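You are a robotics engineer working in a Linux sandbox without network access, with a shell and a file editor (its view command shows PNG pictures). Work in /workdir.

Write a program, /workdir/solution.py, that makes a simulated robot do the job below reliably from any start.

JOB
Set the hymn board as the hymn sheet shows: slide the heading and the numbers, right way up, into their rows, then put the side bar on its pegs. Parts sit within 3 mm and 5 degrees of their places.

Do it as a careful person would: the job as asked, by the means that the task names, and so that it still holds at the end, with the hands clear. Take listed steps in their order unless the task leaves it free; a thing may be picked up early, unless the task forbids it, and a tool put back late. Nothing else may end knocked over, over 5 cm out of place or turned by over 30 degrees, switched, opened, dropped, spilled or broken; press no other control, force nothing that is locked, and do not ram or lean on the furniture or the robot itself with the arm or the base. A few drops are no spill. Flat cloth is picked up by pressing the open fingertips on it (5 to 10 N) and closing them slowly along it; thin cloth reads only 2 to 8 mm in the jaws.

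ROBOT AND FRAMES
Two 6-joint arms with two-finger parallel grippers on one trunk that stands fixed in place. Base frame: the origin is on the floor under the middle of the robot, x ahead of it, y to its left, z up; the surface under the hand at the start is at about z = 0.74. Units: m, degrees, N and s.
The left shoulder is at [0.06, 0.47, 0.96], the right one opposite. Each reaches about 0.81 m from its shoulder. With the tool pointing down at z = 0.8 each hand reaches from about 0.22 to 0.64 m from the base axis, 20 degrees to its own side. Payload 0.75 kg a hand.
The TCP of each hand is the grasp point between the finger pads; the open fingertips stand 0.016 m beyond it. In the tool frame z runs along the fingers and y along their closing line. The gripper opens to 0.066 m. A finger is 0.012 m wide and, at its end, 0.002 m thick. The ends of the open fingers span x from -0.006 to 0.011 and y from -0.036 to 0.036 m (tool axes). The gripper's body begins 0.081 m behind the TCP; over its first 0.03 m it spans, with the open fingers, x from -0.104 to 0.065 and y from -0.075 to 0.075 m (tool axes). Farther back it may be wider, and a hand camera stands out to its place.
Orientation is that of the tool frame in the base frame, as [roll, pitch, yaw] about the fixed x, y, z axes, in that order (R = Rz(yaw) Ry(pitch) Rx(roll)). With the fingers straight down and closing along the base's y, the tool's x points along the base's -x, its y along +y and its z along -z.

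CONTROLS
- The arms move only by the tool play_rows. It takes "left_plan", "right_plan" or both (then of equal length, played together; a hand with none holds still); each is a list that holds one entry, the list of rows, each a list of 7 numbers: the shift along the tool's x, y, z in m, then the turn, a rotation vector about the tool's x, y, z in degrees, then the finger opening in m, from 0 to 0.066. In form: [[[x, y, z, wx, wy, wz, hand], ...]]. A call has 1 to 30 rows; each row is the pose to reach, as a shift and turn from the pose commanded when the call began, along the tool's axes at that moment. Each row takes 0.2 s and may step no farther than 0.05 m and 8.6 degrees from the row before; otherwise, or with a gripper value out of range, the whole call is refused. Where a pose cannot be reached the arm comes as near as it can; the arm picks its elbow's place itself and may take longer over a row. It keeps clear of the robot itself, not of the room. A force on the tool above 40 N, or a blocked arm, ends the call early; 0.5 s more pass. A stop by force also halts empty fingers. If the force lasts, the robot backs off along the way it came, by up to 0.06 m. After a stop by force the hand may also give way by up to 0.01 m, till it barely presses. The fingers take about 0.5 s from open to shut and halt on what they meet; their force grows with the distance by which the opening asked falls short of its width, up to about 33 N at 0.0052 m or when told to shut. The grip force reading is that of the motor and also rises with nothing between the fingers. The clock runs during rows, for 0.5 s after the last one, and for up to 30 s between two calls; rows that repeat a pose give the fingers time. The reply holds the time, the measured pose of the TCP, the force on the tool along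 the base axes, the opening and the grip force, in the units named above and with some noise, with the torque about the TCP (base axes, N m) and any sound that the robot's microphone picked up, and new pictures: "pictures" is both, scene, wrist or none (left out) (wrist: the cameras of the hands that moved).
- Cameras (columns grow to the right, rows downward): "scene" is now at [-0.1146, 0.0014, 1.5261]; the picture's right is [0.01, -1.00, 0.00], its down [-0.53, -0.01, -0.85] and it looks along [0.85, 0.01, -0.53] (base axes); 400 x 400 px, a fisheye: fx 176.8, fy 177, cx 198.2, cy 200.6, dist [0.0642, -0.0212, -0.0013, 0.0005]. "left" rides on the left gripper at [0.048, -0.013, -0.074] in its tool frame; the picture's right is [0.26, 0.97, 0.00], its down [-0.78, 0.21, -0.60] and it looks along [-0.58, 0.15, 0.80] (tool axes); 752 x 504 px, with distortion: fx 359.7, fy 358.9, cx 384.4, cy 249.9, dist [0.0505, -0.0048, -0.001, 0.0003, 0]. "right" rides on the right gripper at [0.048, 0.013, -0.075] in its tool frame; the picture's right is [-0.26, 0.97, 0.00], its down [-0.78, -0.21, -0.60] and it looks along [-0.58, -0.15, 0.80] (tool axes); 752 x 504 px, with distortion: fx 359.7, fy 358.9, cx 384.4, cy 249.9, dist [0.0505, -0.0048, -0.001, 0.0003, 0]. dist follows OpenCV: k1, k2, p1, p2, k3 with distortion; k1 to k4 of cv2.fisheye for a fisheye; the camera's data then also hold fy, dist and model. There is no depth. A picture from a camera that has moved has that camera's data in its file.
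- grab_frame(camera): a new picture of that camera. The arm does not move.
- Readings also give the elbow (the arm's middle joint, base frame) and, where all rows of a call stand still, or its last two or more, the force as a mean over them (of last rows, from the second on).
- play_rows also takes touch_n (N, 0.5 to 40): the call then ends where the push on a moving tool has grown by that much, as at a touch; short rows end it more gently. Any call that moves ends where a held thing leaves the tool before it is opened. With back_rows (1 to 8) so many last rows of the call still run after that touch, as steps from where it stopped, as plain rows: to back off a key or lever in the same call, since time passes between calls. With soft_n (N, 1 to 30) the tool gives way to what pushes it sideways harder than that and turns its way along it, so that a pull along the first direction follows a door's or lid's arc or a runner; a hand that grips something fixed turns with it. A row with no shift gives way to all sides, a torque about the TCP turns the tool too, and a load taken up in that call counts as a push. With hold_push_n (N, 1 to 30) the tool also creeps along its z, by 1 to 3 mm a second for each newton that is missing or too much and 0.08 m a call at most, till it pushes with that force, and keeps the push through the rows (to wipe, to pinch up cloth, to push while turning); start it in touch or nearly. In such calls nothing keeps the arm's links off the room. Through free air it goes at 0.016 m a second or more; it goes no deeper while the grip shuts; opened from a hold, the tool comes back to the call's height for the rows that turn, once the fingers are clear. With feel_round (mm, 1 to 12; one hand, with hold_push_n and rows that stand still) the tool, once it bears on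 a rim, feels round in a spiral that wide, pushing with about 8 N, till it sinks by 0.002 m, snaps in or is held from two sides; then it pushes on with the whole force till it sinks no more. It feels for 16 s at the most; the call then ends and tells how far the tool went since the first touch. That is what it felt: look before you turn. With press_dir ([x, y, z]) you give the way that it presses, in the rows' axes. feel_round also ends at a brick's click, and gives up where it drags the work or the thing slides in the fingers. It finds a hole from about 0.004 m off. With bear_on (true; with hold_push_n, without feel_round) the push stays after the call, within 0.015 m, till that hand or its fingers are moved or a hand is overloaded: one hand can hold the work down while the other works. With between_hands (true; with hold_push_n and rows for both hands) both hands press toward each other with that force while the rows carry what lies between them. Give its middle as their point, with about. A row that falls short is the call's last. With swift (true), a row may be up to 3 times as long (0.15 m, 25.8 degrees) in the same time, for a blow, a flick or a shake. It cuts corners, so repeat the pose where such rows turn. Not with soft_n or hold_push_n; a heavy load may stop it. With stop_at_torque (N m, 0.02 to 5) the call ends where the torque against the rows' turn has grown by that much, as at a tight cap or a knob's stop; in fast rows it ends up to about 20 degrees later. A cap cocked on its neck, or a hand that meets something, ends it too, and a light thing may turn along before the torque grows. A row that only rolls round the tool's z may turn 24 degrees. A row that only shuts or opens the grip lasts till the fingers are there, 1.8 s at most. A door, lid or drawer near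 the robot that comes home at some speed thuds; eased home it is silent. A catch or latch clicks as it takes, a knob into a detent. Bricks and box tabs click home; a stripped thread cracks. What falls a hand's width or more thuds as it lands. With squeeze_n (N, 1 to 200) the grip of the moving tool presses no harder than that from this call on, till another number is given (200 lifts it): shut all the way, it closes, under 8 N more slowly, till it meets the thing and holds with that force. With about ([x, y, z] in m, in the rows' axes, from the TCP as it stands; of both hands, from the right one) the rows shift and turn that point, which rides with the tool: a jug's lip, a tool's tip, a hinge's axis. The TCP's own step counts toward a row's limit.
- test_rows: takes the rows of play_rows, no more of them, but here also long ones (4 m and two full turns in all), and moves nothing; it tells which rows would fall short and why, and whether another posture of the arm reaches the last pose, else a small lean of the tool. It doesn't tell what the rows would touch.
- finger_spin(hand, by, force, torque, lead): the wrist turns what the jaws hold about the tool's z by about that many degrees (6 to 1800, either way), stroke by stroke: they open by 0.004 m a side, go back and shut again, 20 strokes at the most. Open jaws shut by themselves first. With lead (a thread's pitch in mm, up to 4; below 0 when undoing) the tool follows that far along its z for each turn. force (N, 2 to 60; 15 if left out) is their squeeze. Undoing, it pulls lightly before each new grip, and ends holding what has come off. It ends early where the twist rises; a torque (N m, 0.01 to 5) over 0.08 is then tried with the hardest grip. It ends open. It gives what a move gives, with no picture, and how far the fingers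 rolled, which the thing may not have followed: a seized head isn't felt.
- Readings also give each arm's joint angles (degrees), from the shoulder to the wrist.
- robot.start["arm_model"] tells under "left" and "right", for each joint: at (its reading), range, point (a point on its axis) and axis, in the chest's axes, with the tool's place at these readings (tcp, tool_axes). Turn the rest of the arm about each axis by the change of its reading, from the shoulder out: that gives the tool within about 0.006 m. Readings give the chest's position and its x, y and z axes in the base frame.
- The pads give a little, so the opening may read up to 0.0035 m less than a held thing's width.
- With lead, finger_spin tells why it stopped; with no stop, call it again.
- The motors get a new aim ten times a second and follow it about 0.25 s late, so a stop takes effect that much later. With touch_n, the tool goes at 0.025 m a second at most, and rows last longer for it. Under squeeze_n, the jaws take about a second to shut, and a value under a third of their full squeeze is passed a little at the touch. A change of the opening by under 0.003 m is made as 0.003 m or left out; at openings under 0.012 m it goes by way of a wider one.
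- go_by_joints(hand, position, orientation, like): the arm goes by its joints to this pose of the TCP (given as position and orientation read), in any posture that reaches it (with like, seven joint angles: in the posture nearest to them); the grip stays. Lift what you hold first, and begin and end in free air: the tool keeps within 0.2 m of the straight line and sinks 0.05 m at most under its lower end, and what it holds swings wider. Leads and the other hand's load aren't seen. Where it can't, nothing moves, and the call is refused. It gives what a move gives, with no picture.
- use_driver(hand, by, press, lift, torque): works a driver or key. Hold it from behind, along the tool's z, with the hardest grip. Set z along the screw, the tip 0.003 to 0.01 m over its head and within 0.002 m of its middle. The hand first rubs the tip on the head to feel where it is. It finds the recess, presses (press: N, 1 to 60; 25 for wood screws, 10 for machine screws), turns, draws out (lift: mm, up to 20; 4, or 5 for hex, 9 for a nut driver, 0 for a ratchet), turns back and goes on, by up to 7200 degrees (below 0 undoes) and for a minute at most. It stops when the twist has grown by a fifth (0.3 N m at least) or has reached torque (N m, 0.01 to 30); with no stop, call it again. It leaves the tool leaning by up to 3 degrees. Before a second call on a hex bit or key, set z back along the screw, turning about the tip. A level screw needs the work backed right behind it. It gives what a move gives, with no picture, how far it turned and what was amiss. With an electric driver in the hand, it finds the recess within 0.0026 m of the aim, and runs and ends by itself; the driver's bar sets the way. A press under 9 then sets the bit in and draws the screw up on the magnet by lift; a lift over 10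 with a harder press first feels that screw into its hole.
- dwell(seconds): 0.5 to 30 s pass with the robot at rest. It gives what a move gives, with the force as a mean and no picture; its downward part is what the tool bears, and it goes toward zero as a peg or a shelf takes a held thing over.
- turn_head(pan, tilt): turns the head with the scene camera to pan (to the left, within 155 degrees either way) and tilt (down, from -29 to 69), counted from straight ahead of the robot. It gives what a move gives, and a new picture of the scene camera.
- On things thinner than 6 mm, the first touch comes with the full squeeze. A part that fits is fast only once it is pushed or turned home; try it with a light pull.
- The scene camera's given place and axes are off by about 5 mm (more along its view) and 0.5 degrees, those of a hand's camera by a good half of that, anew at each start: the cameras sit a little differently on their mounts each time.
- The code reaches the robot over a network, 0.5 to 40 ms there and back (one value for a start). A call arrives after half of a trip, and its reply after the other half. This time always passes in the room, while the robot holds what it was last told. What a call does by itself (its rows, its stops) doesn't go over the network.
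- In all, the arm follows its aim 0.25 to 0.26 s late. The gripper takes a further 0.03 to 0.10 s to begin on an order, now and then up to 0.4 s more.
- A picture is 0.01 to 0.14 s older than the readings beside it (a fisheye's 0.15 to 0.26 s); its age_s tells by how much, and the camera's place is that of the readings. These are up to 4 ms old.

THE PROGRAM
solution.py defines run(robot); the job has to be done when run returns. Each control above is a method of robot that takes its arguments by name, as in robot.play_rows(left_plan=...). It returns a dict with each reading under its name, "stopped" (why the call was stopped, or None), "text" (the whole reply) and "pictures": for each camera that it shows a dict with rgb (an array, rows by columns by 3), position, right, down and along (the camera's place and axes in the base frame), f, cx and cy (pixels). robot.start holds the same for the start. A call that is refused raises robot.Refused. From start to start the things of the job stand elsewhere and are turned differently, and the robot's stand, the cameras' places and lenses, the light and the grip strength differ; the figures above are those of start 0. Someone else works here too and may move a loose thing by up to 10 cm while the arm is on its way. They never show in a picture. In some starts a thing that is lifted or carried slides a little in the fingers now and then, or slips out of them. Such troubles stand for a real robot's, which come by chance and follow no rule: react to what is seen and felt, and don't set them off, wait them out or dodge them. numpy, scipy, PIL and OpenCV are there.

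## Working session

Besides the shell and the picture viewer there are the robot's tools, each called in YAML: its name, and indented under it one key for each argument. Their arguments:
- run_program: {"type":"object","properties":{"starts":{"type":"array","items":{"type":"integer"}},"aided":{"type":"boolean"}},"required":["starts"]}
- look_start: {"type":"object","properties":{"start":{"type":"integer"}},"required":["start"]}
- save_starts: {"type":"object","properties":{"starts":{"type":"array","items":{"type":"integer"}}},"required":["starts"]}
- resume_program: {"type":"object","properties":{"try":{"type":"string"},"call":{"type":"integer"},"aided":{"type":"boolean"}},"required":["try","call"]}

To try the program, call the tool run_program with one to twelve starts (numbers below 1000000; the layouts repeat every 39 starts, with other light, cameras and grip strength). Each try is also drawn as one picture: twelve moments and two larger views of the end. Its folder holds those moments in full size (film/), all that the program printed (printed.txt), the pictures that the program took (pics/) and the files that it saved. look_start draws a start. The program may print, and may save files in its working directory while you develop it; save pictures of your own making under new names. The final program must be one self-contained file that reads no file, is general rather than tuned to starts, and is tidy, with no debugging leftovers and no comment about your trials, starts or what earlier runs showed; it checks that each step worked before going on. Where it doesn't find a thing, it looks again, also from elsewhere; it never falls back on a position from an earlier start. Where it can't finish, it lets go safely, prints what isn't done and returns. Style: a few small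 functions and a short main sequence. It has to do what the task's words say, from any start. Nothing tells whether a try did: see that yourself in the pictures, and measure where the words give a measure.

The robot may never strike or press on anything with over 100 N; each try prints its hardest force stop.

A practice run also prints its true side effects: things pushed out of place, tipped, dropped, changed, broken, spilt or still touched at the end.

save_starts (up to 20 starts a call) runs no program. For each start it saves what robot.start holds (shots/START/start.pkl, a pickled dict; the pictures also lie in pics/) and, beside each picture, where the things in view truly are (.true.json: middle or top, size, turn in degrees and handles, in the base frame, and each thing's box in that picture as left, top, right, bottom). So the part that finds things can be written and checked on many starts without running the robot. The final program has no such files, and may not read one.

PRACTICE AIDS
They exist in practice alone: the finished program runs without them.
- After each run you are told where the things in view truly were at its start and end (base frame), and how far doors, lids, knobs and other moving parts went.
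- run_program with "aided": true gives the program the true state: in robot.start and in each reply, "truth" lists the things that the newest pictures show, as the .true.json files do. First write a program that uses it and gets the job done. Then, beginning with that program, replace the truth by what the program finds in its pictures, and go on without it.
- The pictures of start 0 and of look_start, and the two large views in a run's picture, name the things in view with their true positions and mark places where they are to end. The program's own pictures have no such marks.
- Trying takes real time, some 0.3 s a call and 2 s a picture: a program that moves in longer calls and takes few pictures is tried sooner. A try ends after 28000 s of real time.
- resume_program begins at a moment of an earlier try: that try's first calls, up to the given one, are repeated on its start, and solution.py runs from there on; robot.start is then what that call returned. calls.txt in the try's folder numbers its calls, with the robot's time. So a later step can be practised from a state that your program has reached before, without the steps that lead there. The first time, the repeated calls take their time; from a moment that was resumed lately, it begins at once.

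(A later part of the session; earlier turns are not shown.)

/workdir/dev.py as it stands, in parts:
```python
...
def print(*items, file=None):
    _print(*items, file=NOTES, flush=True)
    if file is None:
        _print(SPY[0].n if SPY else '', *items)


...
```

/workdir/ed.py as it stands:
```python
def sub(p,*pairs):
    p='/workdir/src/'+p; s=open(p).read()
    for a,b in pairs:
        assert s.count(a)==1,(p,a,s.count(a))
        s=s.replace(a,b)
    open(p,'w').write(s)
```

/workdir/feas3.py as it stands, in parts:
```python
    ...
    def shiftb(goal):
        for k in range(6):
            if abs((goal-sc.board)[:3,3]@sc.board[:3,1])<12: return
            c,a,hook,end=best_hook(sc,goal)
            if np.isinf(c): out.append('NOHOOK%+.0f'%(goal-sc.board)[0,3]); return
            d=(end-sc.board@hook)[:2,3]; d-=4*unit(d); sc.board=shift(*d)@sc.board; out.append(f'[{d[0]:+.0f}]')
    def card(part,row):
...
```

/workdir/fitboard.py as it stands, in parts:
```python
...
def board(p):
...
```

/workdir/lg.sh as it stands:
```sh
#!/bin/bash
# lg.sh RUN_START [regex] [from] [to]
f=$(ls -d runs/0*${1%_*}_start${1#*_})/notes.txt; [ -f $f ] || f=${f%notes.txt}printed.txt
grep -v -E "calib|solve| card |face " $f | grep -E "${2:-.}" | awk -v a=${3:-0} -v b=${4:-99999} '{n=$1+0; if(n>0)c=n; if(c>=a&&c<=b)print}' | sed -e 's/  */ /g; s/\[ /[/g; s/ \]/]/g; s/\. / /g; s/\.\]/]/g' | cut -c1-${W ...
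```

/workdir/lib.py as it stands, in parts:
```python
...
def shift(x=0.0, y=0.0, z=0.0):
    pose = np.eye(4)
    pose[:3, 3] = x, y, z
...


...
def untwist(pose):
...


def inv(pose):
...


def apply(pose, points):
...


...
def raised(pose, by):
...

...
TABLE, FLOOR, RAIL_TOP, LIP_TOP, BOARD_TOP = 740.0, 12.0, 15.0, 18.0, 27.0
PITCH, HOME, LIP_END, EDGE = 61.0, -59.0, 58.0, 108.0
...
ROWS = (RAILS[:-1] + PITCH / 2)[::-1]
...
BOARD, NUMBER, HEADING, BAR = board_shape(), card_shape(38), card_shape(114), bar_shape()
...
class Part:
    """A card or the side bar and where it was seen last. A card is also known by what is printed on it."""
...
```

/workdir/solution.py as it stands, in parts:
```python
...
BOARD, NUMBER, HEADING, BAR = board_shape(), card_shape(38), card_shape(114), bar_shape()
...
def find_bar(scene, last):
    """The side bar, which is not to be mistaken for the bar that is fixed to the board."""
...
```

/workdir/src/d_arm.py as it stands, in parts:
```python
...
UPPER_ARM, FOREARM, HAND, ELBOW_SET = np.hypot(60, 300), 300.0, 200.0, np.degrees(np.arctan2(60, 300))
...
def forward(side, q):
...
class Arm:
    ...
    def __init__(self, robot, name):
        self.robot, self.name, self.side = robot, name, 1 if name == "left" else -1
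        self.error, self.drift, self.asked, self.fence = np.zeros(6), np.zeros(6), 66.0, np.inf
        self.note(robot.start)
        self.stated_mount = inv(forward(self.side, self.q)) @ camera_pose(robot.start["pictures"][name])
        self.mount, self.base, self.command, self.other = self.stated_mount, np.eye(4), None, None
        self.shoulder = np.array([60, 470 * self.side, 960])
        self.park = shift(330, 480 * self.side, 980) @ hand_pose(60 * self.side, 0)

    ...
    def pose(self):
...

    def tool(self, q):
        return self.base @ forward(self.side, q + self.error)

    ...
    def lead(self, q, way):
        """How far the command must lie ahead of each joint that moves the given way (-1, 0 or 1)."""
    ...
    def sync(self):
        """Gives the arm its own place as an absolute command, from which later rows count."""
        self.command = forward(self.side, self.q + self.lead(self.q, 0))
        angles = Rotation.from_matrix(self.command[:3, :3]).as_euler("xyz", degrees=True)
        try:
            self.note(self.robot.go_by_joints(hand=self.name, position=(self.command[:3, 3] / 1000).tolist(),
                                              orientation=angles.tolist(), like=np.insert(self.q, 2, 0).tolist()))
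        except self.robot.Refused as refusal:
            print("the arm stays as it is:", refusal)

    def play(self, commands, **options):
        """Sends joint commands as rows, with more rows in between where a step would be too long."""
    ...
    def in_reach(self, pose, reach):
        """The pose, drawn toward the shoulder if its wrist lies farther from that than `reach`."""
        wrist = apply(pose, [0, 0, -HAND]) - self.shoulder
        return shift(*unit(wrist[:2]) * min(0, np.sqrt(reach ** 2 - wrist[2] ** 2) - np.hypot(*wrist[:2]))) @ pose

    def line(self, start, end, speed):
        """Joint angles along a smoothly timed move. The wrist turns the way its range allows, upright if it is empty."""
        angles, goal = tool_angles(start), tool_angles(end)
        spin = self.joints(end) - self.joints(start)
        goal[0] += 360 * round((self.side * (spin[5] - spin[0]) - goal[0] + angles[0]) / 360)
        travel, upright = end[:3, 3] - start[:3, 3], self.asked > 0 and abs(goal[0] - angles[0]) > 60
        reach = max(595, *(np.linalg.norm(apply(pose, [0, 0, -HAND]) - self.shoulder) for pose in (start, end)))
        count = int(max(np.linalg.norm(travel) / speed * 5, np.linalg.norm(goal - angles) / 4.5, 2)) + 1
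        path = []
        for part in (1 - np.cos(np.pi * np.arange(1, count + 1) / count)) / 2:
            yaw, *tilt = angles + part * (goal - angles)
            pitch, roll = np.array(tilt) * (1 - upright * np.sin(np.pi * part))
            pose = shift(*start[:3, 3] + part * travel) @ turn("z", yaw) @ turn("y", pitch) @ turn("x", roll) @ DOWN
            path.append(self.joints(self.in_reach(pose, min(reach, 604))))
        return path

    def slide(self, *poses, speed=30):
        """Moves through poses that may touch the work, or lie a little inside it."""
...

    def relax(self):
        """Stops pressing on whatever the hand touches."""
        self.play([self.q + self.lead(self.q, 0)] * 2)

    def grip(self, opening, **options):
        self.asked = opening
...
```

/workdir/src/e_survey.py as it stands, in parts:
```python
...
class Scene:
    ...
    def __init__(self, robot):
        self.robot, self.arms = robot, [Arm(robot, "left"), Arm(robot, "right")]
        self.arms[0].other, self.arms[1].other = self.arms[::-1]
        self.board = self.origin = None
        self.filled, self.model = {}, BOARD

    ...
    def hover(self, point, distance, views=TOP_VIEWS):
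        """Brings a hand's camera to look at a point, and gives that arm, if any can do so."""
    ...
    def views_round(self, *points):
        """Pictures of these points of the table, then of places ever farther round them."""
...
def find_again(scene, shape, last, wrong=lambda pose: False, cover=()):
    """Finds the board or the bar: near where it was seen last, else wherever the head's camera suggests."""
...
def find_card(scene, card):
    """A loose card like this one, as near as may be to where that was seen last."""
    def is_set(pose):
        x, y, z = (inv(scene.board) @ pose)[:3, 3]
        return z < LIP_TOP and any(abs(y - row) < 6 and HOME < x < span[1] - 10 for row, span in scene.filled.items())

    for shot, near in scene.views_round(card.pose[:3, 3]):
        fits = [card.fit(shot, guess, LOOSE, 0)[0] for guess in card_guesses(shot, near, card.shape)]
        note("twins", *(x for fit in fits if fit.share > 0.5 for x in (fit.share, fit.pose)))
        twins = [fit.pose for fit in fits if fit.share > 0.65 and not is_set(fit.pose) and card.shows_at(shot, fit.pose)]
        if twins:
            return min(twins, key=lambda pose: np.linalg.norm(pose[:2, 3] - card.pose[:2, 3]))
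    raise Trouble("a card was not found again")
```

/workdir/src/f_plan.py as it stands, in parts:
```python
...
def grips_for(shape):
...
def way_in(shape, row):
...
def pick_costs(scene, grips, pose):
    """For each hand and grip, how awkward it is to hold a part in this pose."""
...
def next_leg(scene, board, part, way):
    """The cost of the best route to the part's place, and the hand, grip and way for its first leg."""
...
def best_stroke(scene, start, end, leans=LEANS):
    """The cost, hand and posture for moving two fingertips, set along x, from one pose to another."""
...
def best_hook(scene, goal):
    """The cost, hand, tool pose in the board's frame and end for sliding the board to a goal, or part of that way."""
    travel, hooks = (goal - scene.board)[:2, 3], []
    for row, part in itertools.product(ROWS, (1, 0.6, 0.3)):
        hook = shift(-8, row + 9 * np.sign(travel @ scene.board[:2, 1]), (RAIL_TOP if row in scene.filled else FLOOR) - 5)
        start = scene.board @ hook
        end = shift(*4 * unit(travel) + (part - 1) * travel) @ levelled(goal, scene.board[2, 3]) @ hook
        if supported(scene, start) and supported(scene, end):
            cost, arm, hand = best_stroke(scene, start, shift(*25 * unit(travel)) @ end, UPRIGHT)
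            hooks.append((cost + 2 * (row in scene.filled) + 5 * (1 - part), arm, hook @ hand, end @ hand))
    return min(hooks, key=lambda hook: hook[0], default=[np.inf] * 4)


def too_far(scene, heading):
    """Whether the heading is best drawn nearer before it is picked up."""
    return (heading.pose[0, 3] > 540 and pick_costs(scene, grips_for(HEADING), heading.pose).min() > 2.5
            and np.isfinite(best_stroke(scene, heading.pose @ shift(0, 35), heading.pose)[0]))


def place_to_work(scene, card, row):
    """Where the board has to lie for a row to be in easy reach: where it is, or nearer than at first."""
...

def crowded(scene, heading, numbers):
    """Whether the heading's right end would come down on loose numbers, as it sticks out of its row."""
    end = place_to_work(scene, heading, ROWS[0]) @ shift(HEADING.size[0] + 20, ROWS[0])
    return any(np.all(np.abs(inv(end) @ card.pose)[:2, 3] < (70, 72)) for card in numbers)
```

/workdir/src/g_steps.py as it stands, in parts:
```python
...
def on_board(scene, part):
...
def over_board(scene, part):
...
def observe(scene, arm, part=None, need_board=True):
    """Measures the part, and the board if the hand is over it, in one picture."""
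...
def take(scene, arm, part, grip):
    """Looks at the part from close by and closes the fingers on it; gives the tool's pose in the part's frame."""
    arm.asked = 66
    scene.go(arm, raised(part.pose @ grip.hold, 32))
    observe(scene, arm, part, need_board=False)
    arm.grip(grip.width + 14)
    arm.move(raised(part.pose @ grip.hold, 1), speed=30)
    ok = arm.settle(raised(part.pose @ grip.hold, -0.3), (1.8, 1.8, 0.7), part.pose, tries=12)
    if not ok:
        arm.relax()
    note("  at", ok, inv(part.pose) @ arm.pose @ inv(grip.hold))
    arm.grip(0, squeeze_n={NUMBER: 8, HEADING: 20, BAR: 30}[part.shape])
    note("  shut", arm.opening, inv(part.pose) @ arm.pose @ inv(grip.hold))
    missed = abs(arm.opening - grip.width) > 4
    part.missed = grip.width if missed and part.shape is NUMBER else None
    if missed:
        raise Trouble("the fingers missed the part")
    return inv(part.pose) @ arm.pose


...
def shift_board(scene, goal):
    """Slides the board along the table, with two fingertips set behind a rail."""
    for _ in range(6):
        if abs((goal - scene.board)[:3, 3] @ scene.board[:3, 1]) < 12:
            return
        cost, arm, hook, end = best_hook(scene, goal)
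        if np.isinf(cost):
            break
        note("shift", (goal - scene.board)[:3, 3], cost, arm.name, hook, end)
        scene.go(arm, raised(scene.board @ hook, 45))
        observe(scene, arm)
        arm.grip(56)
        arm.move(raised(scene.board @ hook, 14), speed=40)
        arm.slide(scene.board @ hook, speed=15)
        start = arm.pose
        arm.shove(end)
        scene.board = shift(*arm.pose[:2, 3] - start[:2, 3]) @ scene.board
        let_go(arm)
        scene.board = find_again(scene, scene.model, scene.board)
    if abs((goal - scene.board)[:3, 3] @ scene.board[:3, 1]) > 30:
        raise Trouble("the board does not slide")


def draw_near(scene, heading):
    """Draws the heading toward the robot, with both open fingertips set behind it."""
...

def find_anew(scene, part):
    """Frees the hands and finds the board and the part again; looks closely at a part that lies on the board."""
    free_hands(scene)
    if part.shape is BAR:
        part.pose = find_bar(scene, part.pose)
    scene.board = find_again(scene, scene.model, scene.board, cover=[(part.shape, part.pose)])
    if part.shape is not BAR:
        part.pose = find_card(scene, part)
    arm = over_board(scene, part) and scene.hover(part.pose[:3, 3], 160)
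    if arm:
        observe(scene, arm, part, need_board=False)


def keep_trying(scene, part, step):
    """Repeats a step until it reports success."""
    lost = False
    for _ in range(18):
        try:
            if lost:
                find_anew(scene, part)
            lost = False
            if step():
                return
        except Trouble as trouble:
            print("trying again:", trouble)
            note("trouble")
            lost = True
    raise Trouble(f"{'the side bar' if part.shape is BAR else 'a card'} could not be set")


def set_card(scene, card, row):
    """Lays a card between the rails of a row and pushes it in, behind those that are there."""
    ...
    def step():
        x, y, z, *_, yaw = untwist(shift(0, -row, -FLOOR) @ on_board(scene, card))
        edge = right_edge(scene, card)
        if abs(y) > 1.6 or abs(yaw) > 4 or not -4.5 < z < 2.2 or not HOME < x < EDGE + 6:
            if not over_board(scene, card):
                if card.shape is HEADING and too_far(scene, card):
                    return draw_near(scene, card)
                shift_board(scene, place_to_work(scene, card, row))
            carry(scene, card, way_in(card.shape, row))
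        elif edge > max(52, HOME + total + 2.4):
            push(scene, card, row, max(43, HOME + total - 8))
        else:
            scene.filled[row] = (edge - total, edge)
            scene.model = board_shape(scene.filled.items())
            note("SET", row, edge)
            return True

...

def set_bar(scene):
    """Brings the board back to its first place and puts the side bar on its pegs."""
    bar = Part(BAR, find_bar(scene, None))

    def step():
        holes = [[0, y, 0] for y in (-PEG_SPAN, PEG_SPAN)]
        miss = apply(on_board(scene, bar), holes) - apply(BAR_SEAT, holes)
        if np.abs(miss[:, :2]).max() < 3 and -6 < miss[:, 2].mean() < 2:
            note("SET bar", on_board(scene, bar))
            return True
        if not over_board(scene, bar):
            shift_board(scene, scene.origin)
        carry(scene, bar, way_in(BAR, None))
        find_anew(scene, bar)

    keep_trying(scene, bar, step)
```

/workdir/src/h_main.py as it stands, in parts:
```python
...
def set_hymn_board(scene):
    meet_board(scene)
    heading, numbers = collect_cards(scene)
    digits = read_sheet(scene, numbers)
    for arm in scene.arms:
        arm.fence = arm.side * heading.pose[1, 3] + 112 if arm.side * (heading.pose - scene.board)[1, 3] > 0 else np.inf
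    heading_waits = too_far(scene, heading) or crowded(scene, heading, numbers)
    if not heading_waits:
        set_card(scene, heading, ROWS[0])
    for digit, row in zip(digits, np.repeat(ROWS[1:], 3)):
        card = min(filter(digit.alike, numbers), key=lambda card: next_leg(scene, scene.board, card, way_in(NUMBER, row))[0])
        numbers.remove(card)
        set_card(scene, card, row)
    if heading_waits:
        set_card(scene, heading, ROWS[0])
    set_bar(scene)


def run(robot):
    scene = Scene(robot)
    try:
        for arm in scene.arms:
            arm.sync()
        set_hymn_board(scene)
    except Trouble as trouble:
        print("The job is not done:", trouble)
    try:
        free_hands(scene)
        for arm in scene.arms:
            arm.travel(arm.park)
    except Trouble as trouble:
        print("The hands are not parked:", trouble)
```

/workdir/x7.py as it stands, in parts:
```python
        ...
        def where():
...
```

```bash
cd /workdir && cat feas3.py; cat ed.py; W=150 ./lg.sh 33_69 "." 605 700 | cut -c1-150
```

```text
exec(open('feas2.py').read().split('mode=sys.argv')[0])
import copy
dx=float(sys.argv[1])
for s in ([int(a) for a in sys.argv[2:]] or range(39)):
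    t=time.time()
    sc=Scene(r); B,C,H,Bar=layout(s); sc.board=sc.origin=B; out=[]; sc.arms[1].fence=-H[1,3]+112
    for a in sc.arms:  # radial reach error
        d=unit(np.r_[B[:2,3]-a.shoulder[:2],0]); a.base=shift(*-dx*d)
    def route(part,way):
        o=''
        for k in range(3):
            c,a,g,w=next_leg(sc,sc.board,part,way)
            if np.isinf(c): return o+'INF'
            o+=f'{a.name[0]}{lean(g.hold)}'
            if k==0: c0=c
            if w is way: return o+(f'({c0:.0f})' if c0>6.5 else '')
            part.pose=sc.board@raised(w.poses[-1],1.5)
        return o+'LOOP'
    def shiftb(goal):
        for k in range(6):
            if abs((goal-sc.board)[:3,3]@sc.board[:3,1])<12: return
            c,a,hook,end=best_hook(sc,goal)
            if np.isinf(c): out.append('NOHOOK%+.0f'%(goal-sc.board)[0,3]); return
            d=(end-sc.board@hook)[:2,3]; d-=4*unit(d); sc.board=shift(*d)@sc.board; out.append(f'[{d[0]:+.0f}]')
    def card(part,row):
        for k in range(3):
            if part.shape is HEADING and too_far(sc,part):
                c=best_stroke(sc,part.pose@shift(0,35),part.pose@shift(0,-15))[0]; out.append('draw%.1f'%c); part.pose=part.pose@shift(0,-35)
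        shiftb(place_to_work(sc,part,row)); out.append(('H:' if part.shape is HEADING else '')+route(part,way_in(part.shape,row)))
        e=163 if part.shape is HEADING else 100
        for k in range(4):
            c,_,_,_,end=best_push(sc,sc.board,row,e,43); e=end+5
            if np.isinf(c): out.append('NOPUSH'); break
            if end==43: break
        sc.filled[row]=(0,1)
    h=Part(HEADING,H); last=too_far(sc,h) or crowded(sc,h,[Part(NUMBER,c[1]) for c in C])
    if not last: card(h,ROWS[0])
    for d,row in zip('147235382514',np.repeat(ROWS[1:],3)):
        cs=[c for c in C if c[0]==d]
        c=cs[0] if len(cs)==1 else min(cs,key=lambda c:next_leg(sc,sc.board,Part(NUMBER,c[1]),way_in(NUMBER,row))[0])
        C=[x for x in C if x is not c]; card(Part(NUMBER,c[1]),row)
    if last: card(h,ROWS[0])
    shiftb(sc.origin)
    Bar=Bar@turn('z',0 if Bar[:3,0]@B[:3,0]>0 else 180); out.append('B:'+route(Part(BAR,Bar),way_in(BAR,None)))
    print(s,B[:2,3].round(),*out,round(time.time()-t),flush=True)
def sub(p,*pairs):
    p='/workdir/src/'+p; s=open(p).read()
    for a,b in pairs:
        assert s.count(a)==1,(p,a,s.count(a))
        s=s.replace(a,b)
    open(p,'w').write(s)
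605/135 board 0.59 101 [415.5 111.4 740.8 -0.1 0 -87.6] [0.11 0.11 -0.31 -0.01 -0.75 -0.04]
605/135 part 0.49 0.97 457 [20 8.2 18 -0.3 0.4 0.3] [-0.12 0.09 -0.07 0.03 -0.33 -0.04] [0.58 -0.02 -0.03 0.63 -0.3 0.01]
605/135 miss [0.03 1.29 1.79]
609/136 board 0.43 123 [414.6 110.8 742.2 -0.2 1.2 -87] [0.55 -0.98 1.39 -0.11 1.22 0.59]
609/136 part 0.62 0.96 456 [20.4 8.2 17.8 -0.5 0.2 0.2] [0.36 -0.01 -0.23 -0.22 -0.18 -0.05] [0.54 0.17 -0.07 0.26 -0.09 0.09]
609/136 carry 114.00 2.03 left [-0 -20 -0] [8.33 0] [104 100.8 11 0 0 0]
613/137 board 0.54 171 [415.1 112.8 740.9 -0.1 0.2 -87.7] [-1.44 -0.39 0.11 -0.01 0.22 -0.1]
613/137 part 0.71 0.92 434 [20.7 8.3 17.5 -0.7 -0.8 0.2] [0.3 0.08 -0.28 -0.23 -0.99 -0.05] [0.33 0.19 -0.21 1.13 0.1 0.15]
616/137 at True [0.1 0.3 0.2 0.1 0.1 0.1]
617/137 shut 51.10 [-1.3 -0.8 -2.4 -0.2 0.4 -0]
619/138 board 0.66 162 [415.2 112.7 739.8 -0.2 -0.6 -87.8] [0.12 0.1 -1.12 -0.06 -0.77 -0.06]
619/138 part 0.73 0.89 420 [19.8 7 52.1 -0.6 -0.1 -0] [-0.42 -0.96 -0.02 0.01 -0.32 -0.06] [0.35 0.13 -0.13 0.43 0.52 0.08]
621/139 board 0.82 45 [415 113 739.1 -0.2 -0.5 -87.9] [-0.33 -0.15 -0.68 -0.04 0.05 -0.07]
621/139 part 0.84 0.89 421 [123.6 98.7 38.5 -0.1 -10.6 0.1] [-0.05 -0.36 0.05 0.06 0.14 -0.05] [0.36 0.17 -0.26 0.28 0.43 0.06]
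627/139 aim True [-0.5 0.2 -1.1 -0.1 0.2 0.2]
628/139 down [-0.3 -0.4 -0.7 -0.1 0.1 -0] [-3 2.9 2.3]
629/139 down [6.2 -0.8 5.8 0.4 -0.6 0.3] [16.5 -14.4 -4.9]
630/140 board 0.51 18 [414.9 114.3 739.7 -0.2 -0.6 -88.1] [-1.32 -0.09 0.6 0.03 -0.11 -0.28]
630/140 part 0.70 0.90 425 [109.9 99.9 16.4 0.7 -3.8 0] [-0.27 -0.15 -0.45 0.39 -3.19 -0.28] [0.33 0.12 -0.1 0.13 0.26 0.16]
630/140 miss [6.02 0.93 2.88]
634/141 board 0.76 130 [414.8 113.5 739.3 -0.1 -1 -87.7] [-0.52 -0.2 0.23 0.12 -0.5 0.18]
634/141 part 0.85 0.94 444 [111.1 100.1 10.3 0.1 0.5 -0.1] [0.76 0.16 -6.11 -0.64 4.27 -0.13] [0.26 0.27 0.48 -0.44 0.9 0.09]
634/141 push 1.18 right [90 -31 -0] 62 139.00
638/142 board 0.69 150 [415.8 112.7 739.3 -0.1 -1 -87.9] [0.87 1.02 -0.06 0.01 0.04 -0.25]
638/142 part 0.81 0.97 414 [110.8 100.3 11 -0.7 1.3 0.1] [-0.34 0.2 0.68 -0.84 0.77 0.16] [0.38 0.13 -0.21 0.97 0.58 0.14]
641/142 press [-2.6 1.5 0.2 0.4 0.6 0] [-0.4 -1.3 2.5] 62.20
642/142 pushed [3.2 5.7 0.6 0.3 0.2 -0.4] [-8 -13 5.2]
645/143 board 0.67 204 [415.3 112.3 739.9 0.1 -0.7 -87.8] [0.34 -0.52 0.66 0.16 0.26 0.17]
645/143 part 0.41 0.36 166 [89 100.5 9.2 -0.1 0.3 0.2] [3.81 -0.29 -2.76 -0.13 0.26 0.17] [-5.41 0 2.97 -1.33 2.07 0.31]
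trying again: a part is not where it was
645/143 trouble
648/144 find [415.3 112.3 740 0 0 -87.8] 0.70 532 [414.6 112.2 739.7 -0.2 -0.9 -87.6]
650/145 twins 0.93 [519.7 8.5 752.2 1.5 1 -87.7]
652/146 board 0.88 233 [414.2 113.1 739.2 -0 -0.8 -87.8] [-0.93 -0.31 -0.5 0.2 0.11 -0.15]
652/146 part 0.83 0.94 443 [107.8 100.6 10.8 0.4 1 0.1] [-0.33 -0.15 -0.33 -1.29 -0.84 0.19] [0.39 0.12 0.27 -0.64 0.7 0.09]
652/146 push 1.03 right [90 -31 -0] 62 139.00
655/147 board 0.72 159 [415.7 112.8 739.2 -0.1 -0.9 -87.9] [0.31 1.5 0.04 -0.05 -0.09 -0.12]
655/147 part 0.70 0.98 411 [107.6 100.6 11.1 -0.5 1.4 0.4] [-0.15 0.04 0.26 -0.93 0.37 0.26] [0.43 0.28 -0.1 0.58 0.42 -0.13]
658/147 press [-0.7 1.2 -0.4 0.1 0.3 -0.3] [-5 -6.6 4.9] 61.80
659/147 pushed [3.3 4.9 0.2 -0 0.3 -0.4] [-7.8 -14.4 4.5]
662/148 board 0.66 207 [415.4 112.4 740 0.1 -0.7 -87.7] [0.44 -0.39 0.76 0.13 0.21 0.15]
662/148 part 0.74 0.98 440 [84 101.1 11 -0.9 0.2 0] [-1.31 0.26 -1 -0.95 0.24 0.01] [0.37 0.18 0.11 0.4 0.61 0.08]
662/148 push 1.06 left [90 -31 -0] 62 94.00
665/149 board 0.75 108 [414.1 113 739.5 0.1 -0.6 -87.6] [-0.67 -1.21 -0.52 0.02 0.1 0.16]
665/149 part 0.69 0.93 338 [84.1 101.2 10.8 0.4 -0.3 -0.4] [0.18 0.17 -0.16 1.34 -0.55 -0.36] [0.4 0.08 -0.1 -0.39 0.77 0.19]
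668/149 press [-0.2 -0 -0.9 0.1 0.3 0.1] [-10.2 12.6 7.1] 62.20
669/149 pushed [3.8 -0.1 1.5 0.5 -0.7 -0] [8.8 -11 -3.6]
672/150 board 0.73 199 [414.4 113.1 739.1 -0.1 -0.5 -87.7] [-0.14 0.24 -0.4 -0.16 0.11 -0.14]
672/150 part 0.32 0.27 110 [52 101.2 10.5 -0.2 4.7 -0.1] [11.2 0.45 -1.46 -0.24 4.7 -0.06] [-13.43 0.43 4.23 2.22 -4.92 0.24]
trying again: a part is not where it was
672/150 trouble
674/151 find [414.4 113.1 740 0 0 -87.7] 0.62 515 [414.7 112.1 739.8 -0.2 -0.9 -87.6]
676/152 twins 0.95 [518.6 43.9 751.5 1 0.1 -87.9]
678/153 board 0.78 296 [414.4 113.2 739.4 -0.2 -0.7 -87.8] [-1.11 -0.22 -0.44 -0 0.17 -0.12]
678/153 part 0.75 0.91 432 [73.5 101.1 11.7 0.7 0.5 -0.1] [0.91 0.22 0.82 -0.54 -0.42 0.16] [0.26 0.18 -0.15 -0.62 -0.16 0.05]
678/153 push 0.80 left [90 -31 -0] 62 94.00
680/154 board 0.73 136 [414.1 113.3 738.9 0 -0.8 -87.7] [-0.2 -0.36 -0.45 0.22 -0.05 0.07]
680/154 part 0.60 0.94 357 [73.6 101.3 11.1 0.3 -0.2 -0.3] [0.14 0.12 -0.59 -0.39 -0.7 -0.16] [0.37 0.03 -0.03 -0.19 0.7 0.23]
683/154 press [1.9 1.3 0.2 0.5 -0.3 0.1] [-5 4.9 3.3] 62.20
684/154 pushed [5.6 -2.1 0.6 0.3 -0.5 -0.5] [7.5 -10.4 -2.3]
687/155 board 0.73 221 [414.4 113.2 739.3 -0.1 -0.5 -87.7] [0.2 0.36 0.41 -0.09 0.31 -0.04]
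687/155 part 0.67 0.95 370 [41.7 101 11.2 0.8 -1.3 -0.7] [-0.99 0.15 -0.83 0.78 -1.32 -0.65] [-1.53 0.38 2.32 0.01 -4.4 0.5]
687/155 push 0.75 left [90 -26 -0] 23 47.00
689/156 board 0.73 180 [414.3 113.3 739.1 0 -0.6 -87.8] [-0.18 -0.09 -0.27 0.08 -0.16 -0.07]
689/156 part 0.67 0.92 330 [41.6 100.9 11.8 -0.5 -0.7 -0.5] [-0.01 -0.09 0.62 -1.25 0.64 0.18] [-0.22 1.03 3.04 0.52 -3.27 0.19]
692/156 press [2.3 1.7 -0.4 0.7 -0.4 0] [4.6 -8 6.6] 24.80
693/156 pushed [7.8 -2.8 1.1 0.7 -1.1 -0.4] [9.3 -13 -3.1]
696/157 board 0.76 258 [414.1 114.3 739.3 -0.2 -0.5 -87.4] [-0.97 -0.25 0.24 -0.2 0.13 0.37]
696/157 part 0.81 0.92 347 [-0.9 100.6 11.9 0.4 -0.8 -0.2] [1.2 -0.22 -0.13 0.43 -0.76 -0.18] [0.43 0.03 -1.48 0.33 0.25 0.23]
696/157 SET 100.80 56.12
```

```bash
cd /workdir && rm -rf src_v3 && cp -r src src_v3 && cat > e1.py <<'EOF'
from ed import sub
sub('d_arm.py',
('''        self.command = forward(self.side, self.q + self.lead(self.q, 0))
        angles''','''        q = np.where(np.arange(6) == 2, np.maximum(self.q, 30), self.q)
        q[1] -= (q[2] - self.q[2]) / 2
        self.command = forward(self.side, q + self.lead(q, 0))
        angles'''),
('''"""Gives the arm its own place as an absolute command, from which later rows count."""''',
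 '''"""Gives the arm its own place, with the elbow bent, as an absolute command from which later rows count."""'''),
('like=np.insert(self.q, 2, 0)','like=np.insert(q, 2, 0)'),
('''        self.shoulder = np.array([60, 470 * self.side, 960])
''',''),
('''    def tool(self, q):''','''    def wrist(self, pose):
        """Where the wrist lies for a tool pose, counted from the shoulder."""
        return apply(pose, [0, 0, -HAND]) - apply(self.base, [60, 470 * self.side, 960])

    def tool(self, q):'''),
('''        wrist = apply(pose, [0, 0, -HAND]) - self.shoulder
''','''        wrist = self.wrist(pose)
'''),
('''np.linalg.norm(apply(pose, [0, 0, -HAND]) - self.shoulder) for pose in (start, end)))''','''np.linalg.norm(self.wrist(pose)) for pose in (start, end)))'''),
('''    def relax(self):
        """Stops pressing on whatever the hand touches."""
        self.play([self.q + self.lead(self.q, 0)] * 2)

''',''),
)
sub('g_steps.py',
('''    if not ok:
        arm.relax()
''','''    if not ok:
        arm.slide(raised(part.pose @ grip.hold, -0.3), speed=15)
'''),
('''        scene.board = find_again(scene, scene.model, scene.board)
    if abs''','''        scene.board = find_again(scene, scene.model, scene.board)
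        if row in scene.filled:
            check_row(scene, row)
    if abs'''),
('cost, arm, hook, end = best_hook(scene, goal)','cost, arm, row, hook, end = best_hook(scene, goal)'),
('''def find_anew(scene, part):
    """Frees the hands and finds the board and the part again; looks closely at a part that lies on the board."""''',
'''def look_closely(scene, part):
    """Measures a part that lies on the board from near by."""
    arm = over_board(scene, part) and scene.hover(part.pose[:3, 3], 160)
    if arm:
        observe(scene, arm, part, need_board=False)
    return True


def find_anew(scene, part):
    """Frees the hands and finds the board and the part again."""'''),
('''        part.pose = find_card(scene, part)
    arm = over_board(scene, part) and scene.hover(part.pose[:3, 3], 160)
    if arm:
        observe(scene, arm, part, need_board=False)
''','''        part.pose = find_card(scene, part)
    look_closely(scene, part)
'''),
('for _ in range(18):','for _ in range(26):'),
('''        if abs(y) > 1.6 or abs(yaw) > 4 or''','''        play = 4 if edge - card.shape.size[0] < LIP_END - 10 else 1.6
        if abs(y) > play or abs(yaw) > 4 or'''),
('''            scene.filled[row] = (edge - total, edge)
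''','''            scene.filled[row], scene.last[row] = (edge - total, edge), card
'''),
('''def set_bar(scene):''','''def check_row(scene, row):
    """Pushes the last card of a row back in, if fingers that rested on it have drawn it out."""
    card, (start, end) = scene.last[row], scene.filled[row]
    card.pose = scene.board @ shift(end - card.shape.size[0] / 2, row, FLOOR)
    scene.filled[row] = start, end - card.shape.size[0]
    keep_trying(scene, card, lambda: look_closely(scene, card))
    set_card(scene, card, row)


def set_bar(scene):'''),
('''        if np.abs(miss[:, :2]).max() < 3 and -6 < miss[:, 2].mean() < 2:''',
'''        if np.abs(miss[:, :2]).max() < 3 and -6 < miss[:, 2].mean() < 2 and abs(untwist(on_board(scene, bar))[4]) < 3:'''),
)
sub('f_plan.py',
('''hooks.append((cost + 2 * (row in scene.filled) + 5 * (1 - part), arm, hook @ hand, end @ hand))''',
 '''hooks.append((cost + 2 * (row in scene.filled) + 5 * (1 - part), arm, row, hook @ hand, end @ hand))'''),
('default=[np.inf] * 4','default=[np.inf] * 5'),
('"""The cost, hand, tool pose in the board\'s frame and end for sliding the board to a goal, or part of that way."""',
 '"""The cost, hand, row, tool pose on the board and end for sliding the board to a goal, or part of that way."""'),
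('''def too_far(scene, heading):
    """Whether the heading is best drawn nearer before it is picked up."""
    return (heading.pose[0, 3] > 540 and pick_costs(scene, grips_for(HEADING), heading.pose).min() > 2.5
            and np.isfinite(best_stroke(scene, heading.pose @ shift(0, 35), heading.pose)[0]))


''',''),
('''def crowded(''','''def too_far(scene, heading):
    """Whether the heading is best drawn nearer before it is picked up."""
    return (heading.pose[0, 3] > 540 and np.isfinite(best_stroke(scene, heading.pose @ shift(0, 35), heading.pose)[0])
            and next_leg(scene, place_to_work(scene, heading, ROWS[0]), heading, way_in(HEADING, ROWS[0]))[0] > 8.5)


def crowded('''),
)
sub('e_survey.py',
('self.filled, self.model = {}, BOARD','self.filled, self.last, self.model = {}, {}, BOARD'),
('''    for shot, near in scene.views_round(card.pose[:3, 3]):
        fits''','''    def distance(pose):
        return np.linalg.norm(pose[:2, 3] - card.pose[:2, 3])

    for tries, (shot, near) in enumerate(scene.views_round(card.pose[:3, 3])):
        fits'''),
('''        if twins:
            return min(twins, key=lambda pose: np.linalg.norm(pose[:2, 3] - card.pose[:2, 3]))''',
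'''        if any(distance(pose) < 115 + 60 * tries for pose in twins):
            return min(twins, key=distance)'''),
)
EOF
python3 e1.py && grep -n "shoulder" src/*.py; ./build.sh dev.py && sed -i 's/c,a,hook,end=best_hook/c,a,_,hook,end=best_hook/; s/B\[:2,3\]-a.shoulder\[:2\]/B[:2,3]-[60,470*a.side]/; s/(f.({c0:.0f}). if c0>6.5/(f"({c0:.1f})" if c0>6.5/' feas3.py && (python3 feas3.py 0 $(seq 0 19) > f0a.txt & python3 feas3.py 0 $(seq 20 38) > f0b.txt; wait); cat f0a.txt f0b.txt
```

```text
src/d_arm.py:25:    shoulder = (np.arctan2(np.hypot(*wrist[:2]), wrist[2])
src/d_arm.py:27:    q = np.degrees([-side * np.arctan2(wrist[1], wrist[0]), shoulder, bend]) + [0, -ELBOW_SET, ELBOW_SET]
src/d_arm.py:90:        """Where the wrist lies for a tool pose, counted from the shoulder."""
src/d_arm.py:159:        """The pose, drawn toward the shoulder if its wrist lies farther from that than `reach`."""
0 [448.  61.] r20 r20 l20 l4 l20 r20 l4 r20 l4 l4 l12 l12 [-74] H:r4 [+74] B:l4r12 9
1 [431.  46.] [-90] H:r4 r4 r20 l20 l4 l12 r20 [+90] l4 r20 l4 l4 l4 l4 B:l4r4 6
2 [524. -62.] [-105] H:r4 r12 r12 l20r20 l20r20 l20r20 r20 [+105] l26r20 r12 l20r20 l31r20 l26r20 l26r20 B:l-28r4(9.9) 13
3 [391.  27.] H:r4 r4 r20 l26 l12 l20 r12 l4 r20 l4 l4 l4 l4 B:l4r4 7
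4 [434.  39.] r4 r20 l20r20 l20 l20 l26 l4 r20 l4 r20 l4 l4 [-90] H:r4 [+90] B:l4r4 9
5 [529.  98.] l20 l12 l12 l20 l20 l-4 l26l20 r20l20 l20 r26l26 r20l26 r26l26 draw0.9 H:r-20l20 B:l-4 13
6 [436. 141.] l20 l20 l20 l4 l4 l20 l4 r20 l20 r4 l20 l20 [-60] H:r-12l20 [+60] B:l-4 8
7 [457. 115.] [-75] H:r-4l20 l12 l12 l12 l4 l20 l20 l20 r4 l20 [+75] r4 r4 r4 B:l-4 8
8 [449. -48.] [-75] H:r12 r12 r12 l20r20 l20r20 l20r20 r12 l20r20 r20 l20r20 [+75] l20r20 l20r20 l20r20 B:l-4r4 12
9 [583.  61.] [-81] [-54] l31 r20 l31 l20 l20 l31 [+90] l26 r20 l20 [+45] r12 r20 l20 draw1.6 [-90] [-60] H:r-20(6.9) [+45] [+63] [+42] B:l-12r31(8.5) 10
10 [469.  50.] [-105] H:r4 r12 r12 l20 l12 l20 l20 [+105] l12 r12 l4 r20 l12 l12 B:l4r12 10
11 [483. -60.] H:r-4 r20 r20 l20r20 l20r20 l20r20 r12 l26r20 r20 l20r20 l26r12 l20r12 l20r12 B:l-12r4 14
12 [456. -28.] H:r-4 r4 r12 l20r20 l12r20 l20r20 r4 l20r20 r20 l20r20 l20r20 l20r20 l20r20 B:l-4r4 12
13 [550. -44.] [-120] H:r-4 r12 r20 l26r20 l26r20 l20r20 r20 [+72] [+48] l31r20 r20 l20r20 l31r20 l20r20 l26r20 B:l20r12 14
14 [500. 154.] [-104] H:r-20l20(8.0) l12 l4 l20 l12 l12 l26 [+104] l-4 r26 l4 r20 r20 r20 B:l-12 15
15 [451. -50.] H:r-4 r4 r12 l20r20 l20r20 l20r20 r12 l20r20 r20 l20r20 l20r20 l20r20 l20r20 B:l-4r4 13
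16 [558. 122.] [-150] H:r-20l20(8.1) l20 l20 l20 [+105] l12 l26 l26 l12 r26 l12 [+45] r20 r20 r26 B:l26 12
17 [432.  58.] H:r20l20 l20 l20 l20 l20 l20 l12 l12 r20l20 l20 r20l26 r20l26 r20l26 B:l4 14
18 [431.  67.] [-90] H:r4 r12 r20 l20 l4 l4 l-4 [+90] l20 r20 l4 r20 l4 l12 B:l-12 10
19 [438. 112.] l26 l12 l12 l4 l20 l20 l12 r20 l12 r4 l20 r4 [-60] H:r-12 [+60] B:l-4 10
20 [535.  46.] [-81] [-54] H:r-12 r20 r20 l20r20 l20 l26 r20 [+105] l12r20 r20 l20r20 [+30] l26 l20 l20 B:l12r20 10
21 [479.  58.] [-120] H:r4 r20 r20 l20 l4 l4 r12 [+120] l26 r12 l12 l12 l12 l4 B:l4r20 6
22 [453. -24.] H:r-4 r4 r20 l20r20 l12r20 l20r20 r4 l20r20 r20 l20r20 l20r20 l20r20 l20r20 B:l-4r4 10
23 [500.   7.] [-105] H:r4 r12 r12 l20r20 l26 l26 l26 [+105] l20r20 r12 l12r20 r20 l26 l26 B:l-4r12 10
24 [372.  61.] [-60] H:r4 l20 r20 l20 l4 l4 r20 l12 r20 l20 [+60] l4 r20 l20 B:l-4 7
25 [434.   7.] [-90] H:r4 r12 r12 l20r20 l20r20 l20r20 r20 [+90] l20r20 r20 l20r20 l4r20 l20r20 l20r20 B:l4r4 11
26 [527.  18.] [-120] H:r4 r20 r20 l20r20 l20 l26 r20 [+105] l31 r20 l12r20 l31 l20 l20 [+15] B:l-4r20 11
27 [529. 108.] [-90] r26 r26 l20 l12 l26 l20 [+60] l12 r20 l-4 [+30] r20 l12 l20 [-149] H:r-12l20 [+149] B:l20 12
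28 [526.  43.] [-120] H:r-4 r20 r20 l26 l20 l20 r20 [+90] l26 r20 l20 [+30] l26 l20 l20 B:l-4r20 10
29 [454. 120.] [-90] H:r20l20 l4 l12 l12 l12 l12 l20 [+90] l20 r20 l4 r4 r4 r4 B:l-4 8
30 [550. 117.] [-75] l31 l20 l20 l12 l26 l20 l12 r20 l4 [+75] r20 l12 r26 [-150] H:r31l20(7.2) [+90] [+60] B:l4l20 12
31 [494. -23.] [-90] H:r4 r12 r12 l20r20 l20r20 l20r20 r20 [+90] l20r20 r20 l20r20 l20r20 l20r20 l20r20 B:l-4r4 14
32 [526.  95.] [-75] r26 r26 l26 l20 l12 r20 l31 r20 l4 [+75] l31 l20 l26 [-150] H:r-12 [+150] B:l20 10
33 [501.  70.] [-45] r26 r26 l26 l12 l20 l20 l20 r20 l4 [+45] r20 l20 l20 [-150] H:r-4 [+150] B:l-4r20 10
34 [477.  22.] [-105] H:r4 r12 r12 l20r20 l20 l20 l20 [+105] l12r20 r20 l12r20 r12 l12 l12 B:l4r12 11
35 [417. 151.] H:r-12l20 l12 l20 l12 l12 l20 l20 l20 r12 l20 r4 l4 l20 B:l4 8
36 [447. -12.] H:r-4 r20 r20 l20r20 l12r20 l20r20 r12 l31 r20 l20r20 l20r20 l20r20 l20r20 B:l4r4 12
37 [474.  63.] [-105] H:r-4 r20 r20 l20 l12 l20 l20 [+75] l20 r20 l4 [+30] r12 l12 l12 B:l12 11
38 [549.  -4.] r26 r26 l20r26 l20r26 l20r26 r20 l26r20 r20 l12r20 l31 l31 l20r20 [-120] H:r-4 [+36] [+84] B:l-12r20 16
```

```bash
cd /workdir && cat > e2.py <<'EOF'
from ed import sub
sub('f_plan.py',
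('''def too_far(scene, heading):
    """Whether the heading is best drawn nearer before it is picked up."""
    return (heading.pose[0, 3] > 540 and np.isfinite(best_stroke(scene, heading.pose @ shift(0, 35), heading.pose)[0])
            and next_leg(scene, place_to_work(scene, heading, ROWS[0]), heading, way_in(HEADING, ROWS[0]))[0] > 8.5)


def crowded(scene, heading, numbers):
    """Whether the heading's right end would come down on loose numbers, as it sticks out of its row."""
    end = place_to_work(scene, heading, ROWS[0]) @ shift(HEADING.size[0] + 20, ROWS[0])
    return any(np.all(np.abs(inv(end) @ card.pose)[:2, 3] < (70, 72)) for card in numbers)
''','''def too_far(scene, board, heading, limit):
    """Whether the heading's route costs more than `limit`, and would be easier if it were drawn nearer."""
    return (heading.pose[0, 3] > 540 and np.isfinite(best_stroke(scene, heading.pose @ shift(0, 35), heading.pose)[0])
            and next_leg(scene, board, heading, way_in(HEADING, ROWS[0]))[0] > limit)


def heading_must_wait(scene, heading, numbers):
    """Whether loose numbers are in the heading's way, as it is drawn nearer or as it sticks out of its row."""
    board = place_to_work(scene, heading, ROWS[0])
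    end = board @ shift(HEADING.size[0] + 20, ROWS[0])
    return (too_far(scene, board, heading, 6.5)
            or any(np.all(np.abs(inv(end) @ card.pose)[:2, 3] < (70, 72)) for card in numbers))
'''))
sub('g_steps.py',
('''                if card.shape is HEADING and too_far(scene, card):
                    return draw_near(scene, card)
                shift_board(scene, place_to_work(scene, card, row))
''','''                shift_board(scene, place_to_work(scene, card, row))
                if card.shape is HEADING and too_far(scene, scene.board, card, 9):
                    return draw_near(scene, card)
'''))
sub('h_main.py',
('too_far(scene, heading) or crowded(scene, heading, numbers)','heading_must_wait(scene, heading, numbers)'))
s=open('feas3.py').read()
s=s.replace('''            if part.shape is HEADING and too_far(sc,part):
''','''            shiftb(place_to_work(sc,part,row))
            if part.shape is not HEADING or not too_far(sc,sc.board,part,9): break
            else:
''').replace("shiftb(place_to_work(sc,part,row)); out.append(('H:'","out.append((f'H{part.pose[0,3]:.0f}:'").replace("too_far(sc,h) or crowded(sc,h,[Part(NUMBER,c[1]) for c in C])","heading_must_wait(sc,h,[Part(NUMBER,c[1]) for c in C])")
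open('feas3.py','w').write(s)
EOF
python3 e2.py; ./build.sh dev.py; L="5 9 14 16 27 29 30 32 33 38 20 13 6 35"; (python3 feas3.py 0 $L > f0a.txt & python3 feas3.py 10 $L > f0b.txt; wait); cat f0a.txt; echo; cat f0b.txt
```

```text
5 [529.  98.] l20 l12 l12 l20 l20 l-4 l26l20 r20l20 l20 r26l26 r20l26 r26l26 draw0.9 H582:r-20l20 B:l-4 16
9 [583.  61.] [-81] [-54] l31 r20 l31 l20 l20 l31 [+90] l26 r20 l20 [+45] r12 r20 l20 draw1.6 [-90] [-60] H601:r-20(6.9) [+45] [+63] [+42] B:l-12r31(8.5) 16
14 [500. 154.] l31 l20 l20 l-4 l4 l26 l-4 r26 l4 r20 l12 r20 [-104] H605:r-20l20(8.0) [+104] B:l-12 10
16 [558. 122.] [-75] l26 l20 l20 l12 l12 l26 l26 r20 l4 [+75] r20 l20 r26 [-150] H609:r-20l20(8.1) [+90] [+60] B:l26 9
27 [529. 108.] [-90] r26 r26 l20 l12 l26 l20 [+60] l12 r20 l-4 [+30] r20 l12 l20 [-149] H618:r-12l20 [+149] B:l20 10
29 [454. 120.] [-90] H506:r20l20 l4 l12 l12 l12 l12 l20 [+90] l20 r20 l4 r4 r4 r4 B:l-4 9
30 [550. 117.] [-75] l31 l20 l20 l12 l26 l20 l12 r20 l4 [+75] r20 l12 r26 [-150] H641:r31l20(7.2) [+90] [+60] B:l4l20 11
32 [526.  95.] [-75] r26 r26 l26 l20 l12 r20 l31 r20 l4 [+75] l31 l20 l26 [-150] H604:r-12 [+150] B:l20 7
33 [501.  70.] [-45] r26 r26 l26 l12 l20 l20 l20 r20 l4 [+45] r20 l20 l20 [-150] H544:r-4 [+150] B:l-4r20 7
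38 [549.  -4.] r26 r26 l20r26 l20r26 l20r26 r20 l26r20 r20 l12r20 l31 l31 l20r20 [-120] H575:r-4 [+36] [+84] B:l-12r20 11
20 [535.  46.] [-81] [-54] H617:r-12 r20 r20 l20r20 l20 l26 r20 [+105] l12r20 r20 l20r20 [+30] l26 l20 l20 B:l12r20 8
13 [550. -44.] [-120] H634:r-4 r12 r20 l26r20 l26r20 l20r20 r20 [+72] [+48] l31r20 r20 l20r20 l31r20 l20r20 l26r20 B:l20r12 11
6 [436. 141.] l20 l20 l20 l4 l4 l20 l4 r20 l20 r4 l20 l20 [-60] H530:r-12l20 [+60] B:l-4 7
35 [417. 151.] H503:r-12l20 l12 l20 l12 l12 l20 l20 l20 r12 l20 r4 l4 l20 B:l4 7

5 [529.  98.] l20 l12 l4 l20 l20 l20l20 l26l20 r20l26 l26 [-36] [-24] r26l26 r20l26 r31l20 draw2.0 [+60] H582:r-20l20(6.9) B:l-4 13
9 [583.  61.] [-90] [-60] l31 r20 l31 [+60] l26 l31 r12 [+45] l26 r20 l20 [+45] l31 r20 l26 draw1.7 draw0.7 draw0.7 H534:INF NOPUSH B:l-20r31(10.1) 12
14 [500. 154.] l31 l20 l20 l-4 l4 l26 l-4 r31 l4 r20 l12 r26 draw3.6 [-104] H570:r31l20(6.6) [+104] B:l-12 15
16 [558. 122.] [-90] l31 l20 l26 l12 l12 l26 [+45] l26 r26 l12 [+45] r26 l20 r26 [-150] draw1.5 draw0.6 H541:r-28l20(8.9) [+90] [+60] B:l26 13
27 [529. 108.] [-104] r26 l20 l20 l12 l26 l20 [+75] l12 r20 l-4 [+30] r20 l12 r26 [-149] H618:r26l20 [+149] B:l20 9
29 [454. 120.] [-75] H506:r-4l20 l12 l12 l12 l4 l20 l20 l20 r4 l20 [+75] r4 r4 r4 B:l-4 8
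30 [550. 117.] [-90] l31 l20 l20 l12 l20 l20 [+60] l12 r26 l4 [+30] r20 l20 r26 [-150] draw6.0 H607:r-20l20(8.3) [+90] [+60] B:l4l26 11
32 [526.  95.] [-90] l20 r26 l26 l20 l12 r20 [+45] l31 r20 l-4 [+45] l31 r20 l26 [-150] H604:r-20 [+90] [+60] B:l20 7
33 [501.  70.] [-60] l26 r26 l31 l12 l20 l26 l20 r20 l12 [+60] r20 r20 l20 [-120] H544:r-12 [+120] B:l-4r20 8
38 [549.  -4.] [-60] r20 r20 l20r26 l20r20 l20r20 r12 l26r20 r20 l20r20 [+60] l26r20 l20r20 l20r20 [-40] [-57] [-38] H575:r-4 [+40] [+28] [+66] B:l-12r20 11
20 [535.  46.] [-90] [-60] H617:r-12 r20 r20 l20r20 [+63] [+42] l12r26 l26r20 r20 l12r20 r20 l12r20 [+45] l26 l26 l26 B:l12r20 11
13 [550. -44.] [-120] H634:r-4 r12 r20 l26r20 l26r20 l26r20 r12 [+72] [+48] l31r20 r20 l26r20 l31r20 l26r20 l31r20 B:l20r12(7.2) 11
6 [436. 141.] l20 l26 l20 l4 l4 l20 l4 r20 l12 r4 l20 l20 [-60] H530:r-12l20 [+60] B:l-4 7
35 [417. 151.] H503:r26l20 l12 l20 l20 l4 l20 l20 l20 r20 l20 r4 l4 l20 B:l-4 7
```

```bash
cd /workdir && cat > e3.py <<'EOF'
from ed import sub
sub('g_steps.py',
('''def keep_trying(scene, part, step):
    """Repeats a step until it reports success."""
    lost = False
''','''def keep_trying(scene, part, step):
    """Repeats a step until it reports success."""
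    lost = part.pose is None
'''),
('bar = Part(BAR, find_bar(scene, None))','bar = Part(BAR, None)'))
sub('h_main.py',
('''        print("The job is not done:", trouble)''','''        full = sum(end - start > HEADING.size[0] - 1 for start, end in scene.filled.values())
        print(f"Not done: {len(ROWS) - full} of the {len(ROWS)} rows, and the side bar. Reason: {trouble}.")'''))
EOF
python3 e3.py; ./build.sh dev.py; python3 -m pyflakes solution.py 2>/dev/null | head
```

```text
(no output)
```

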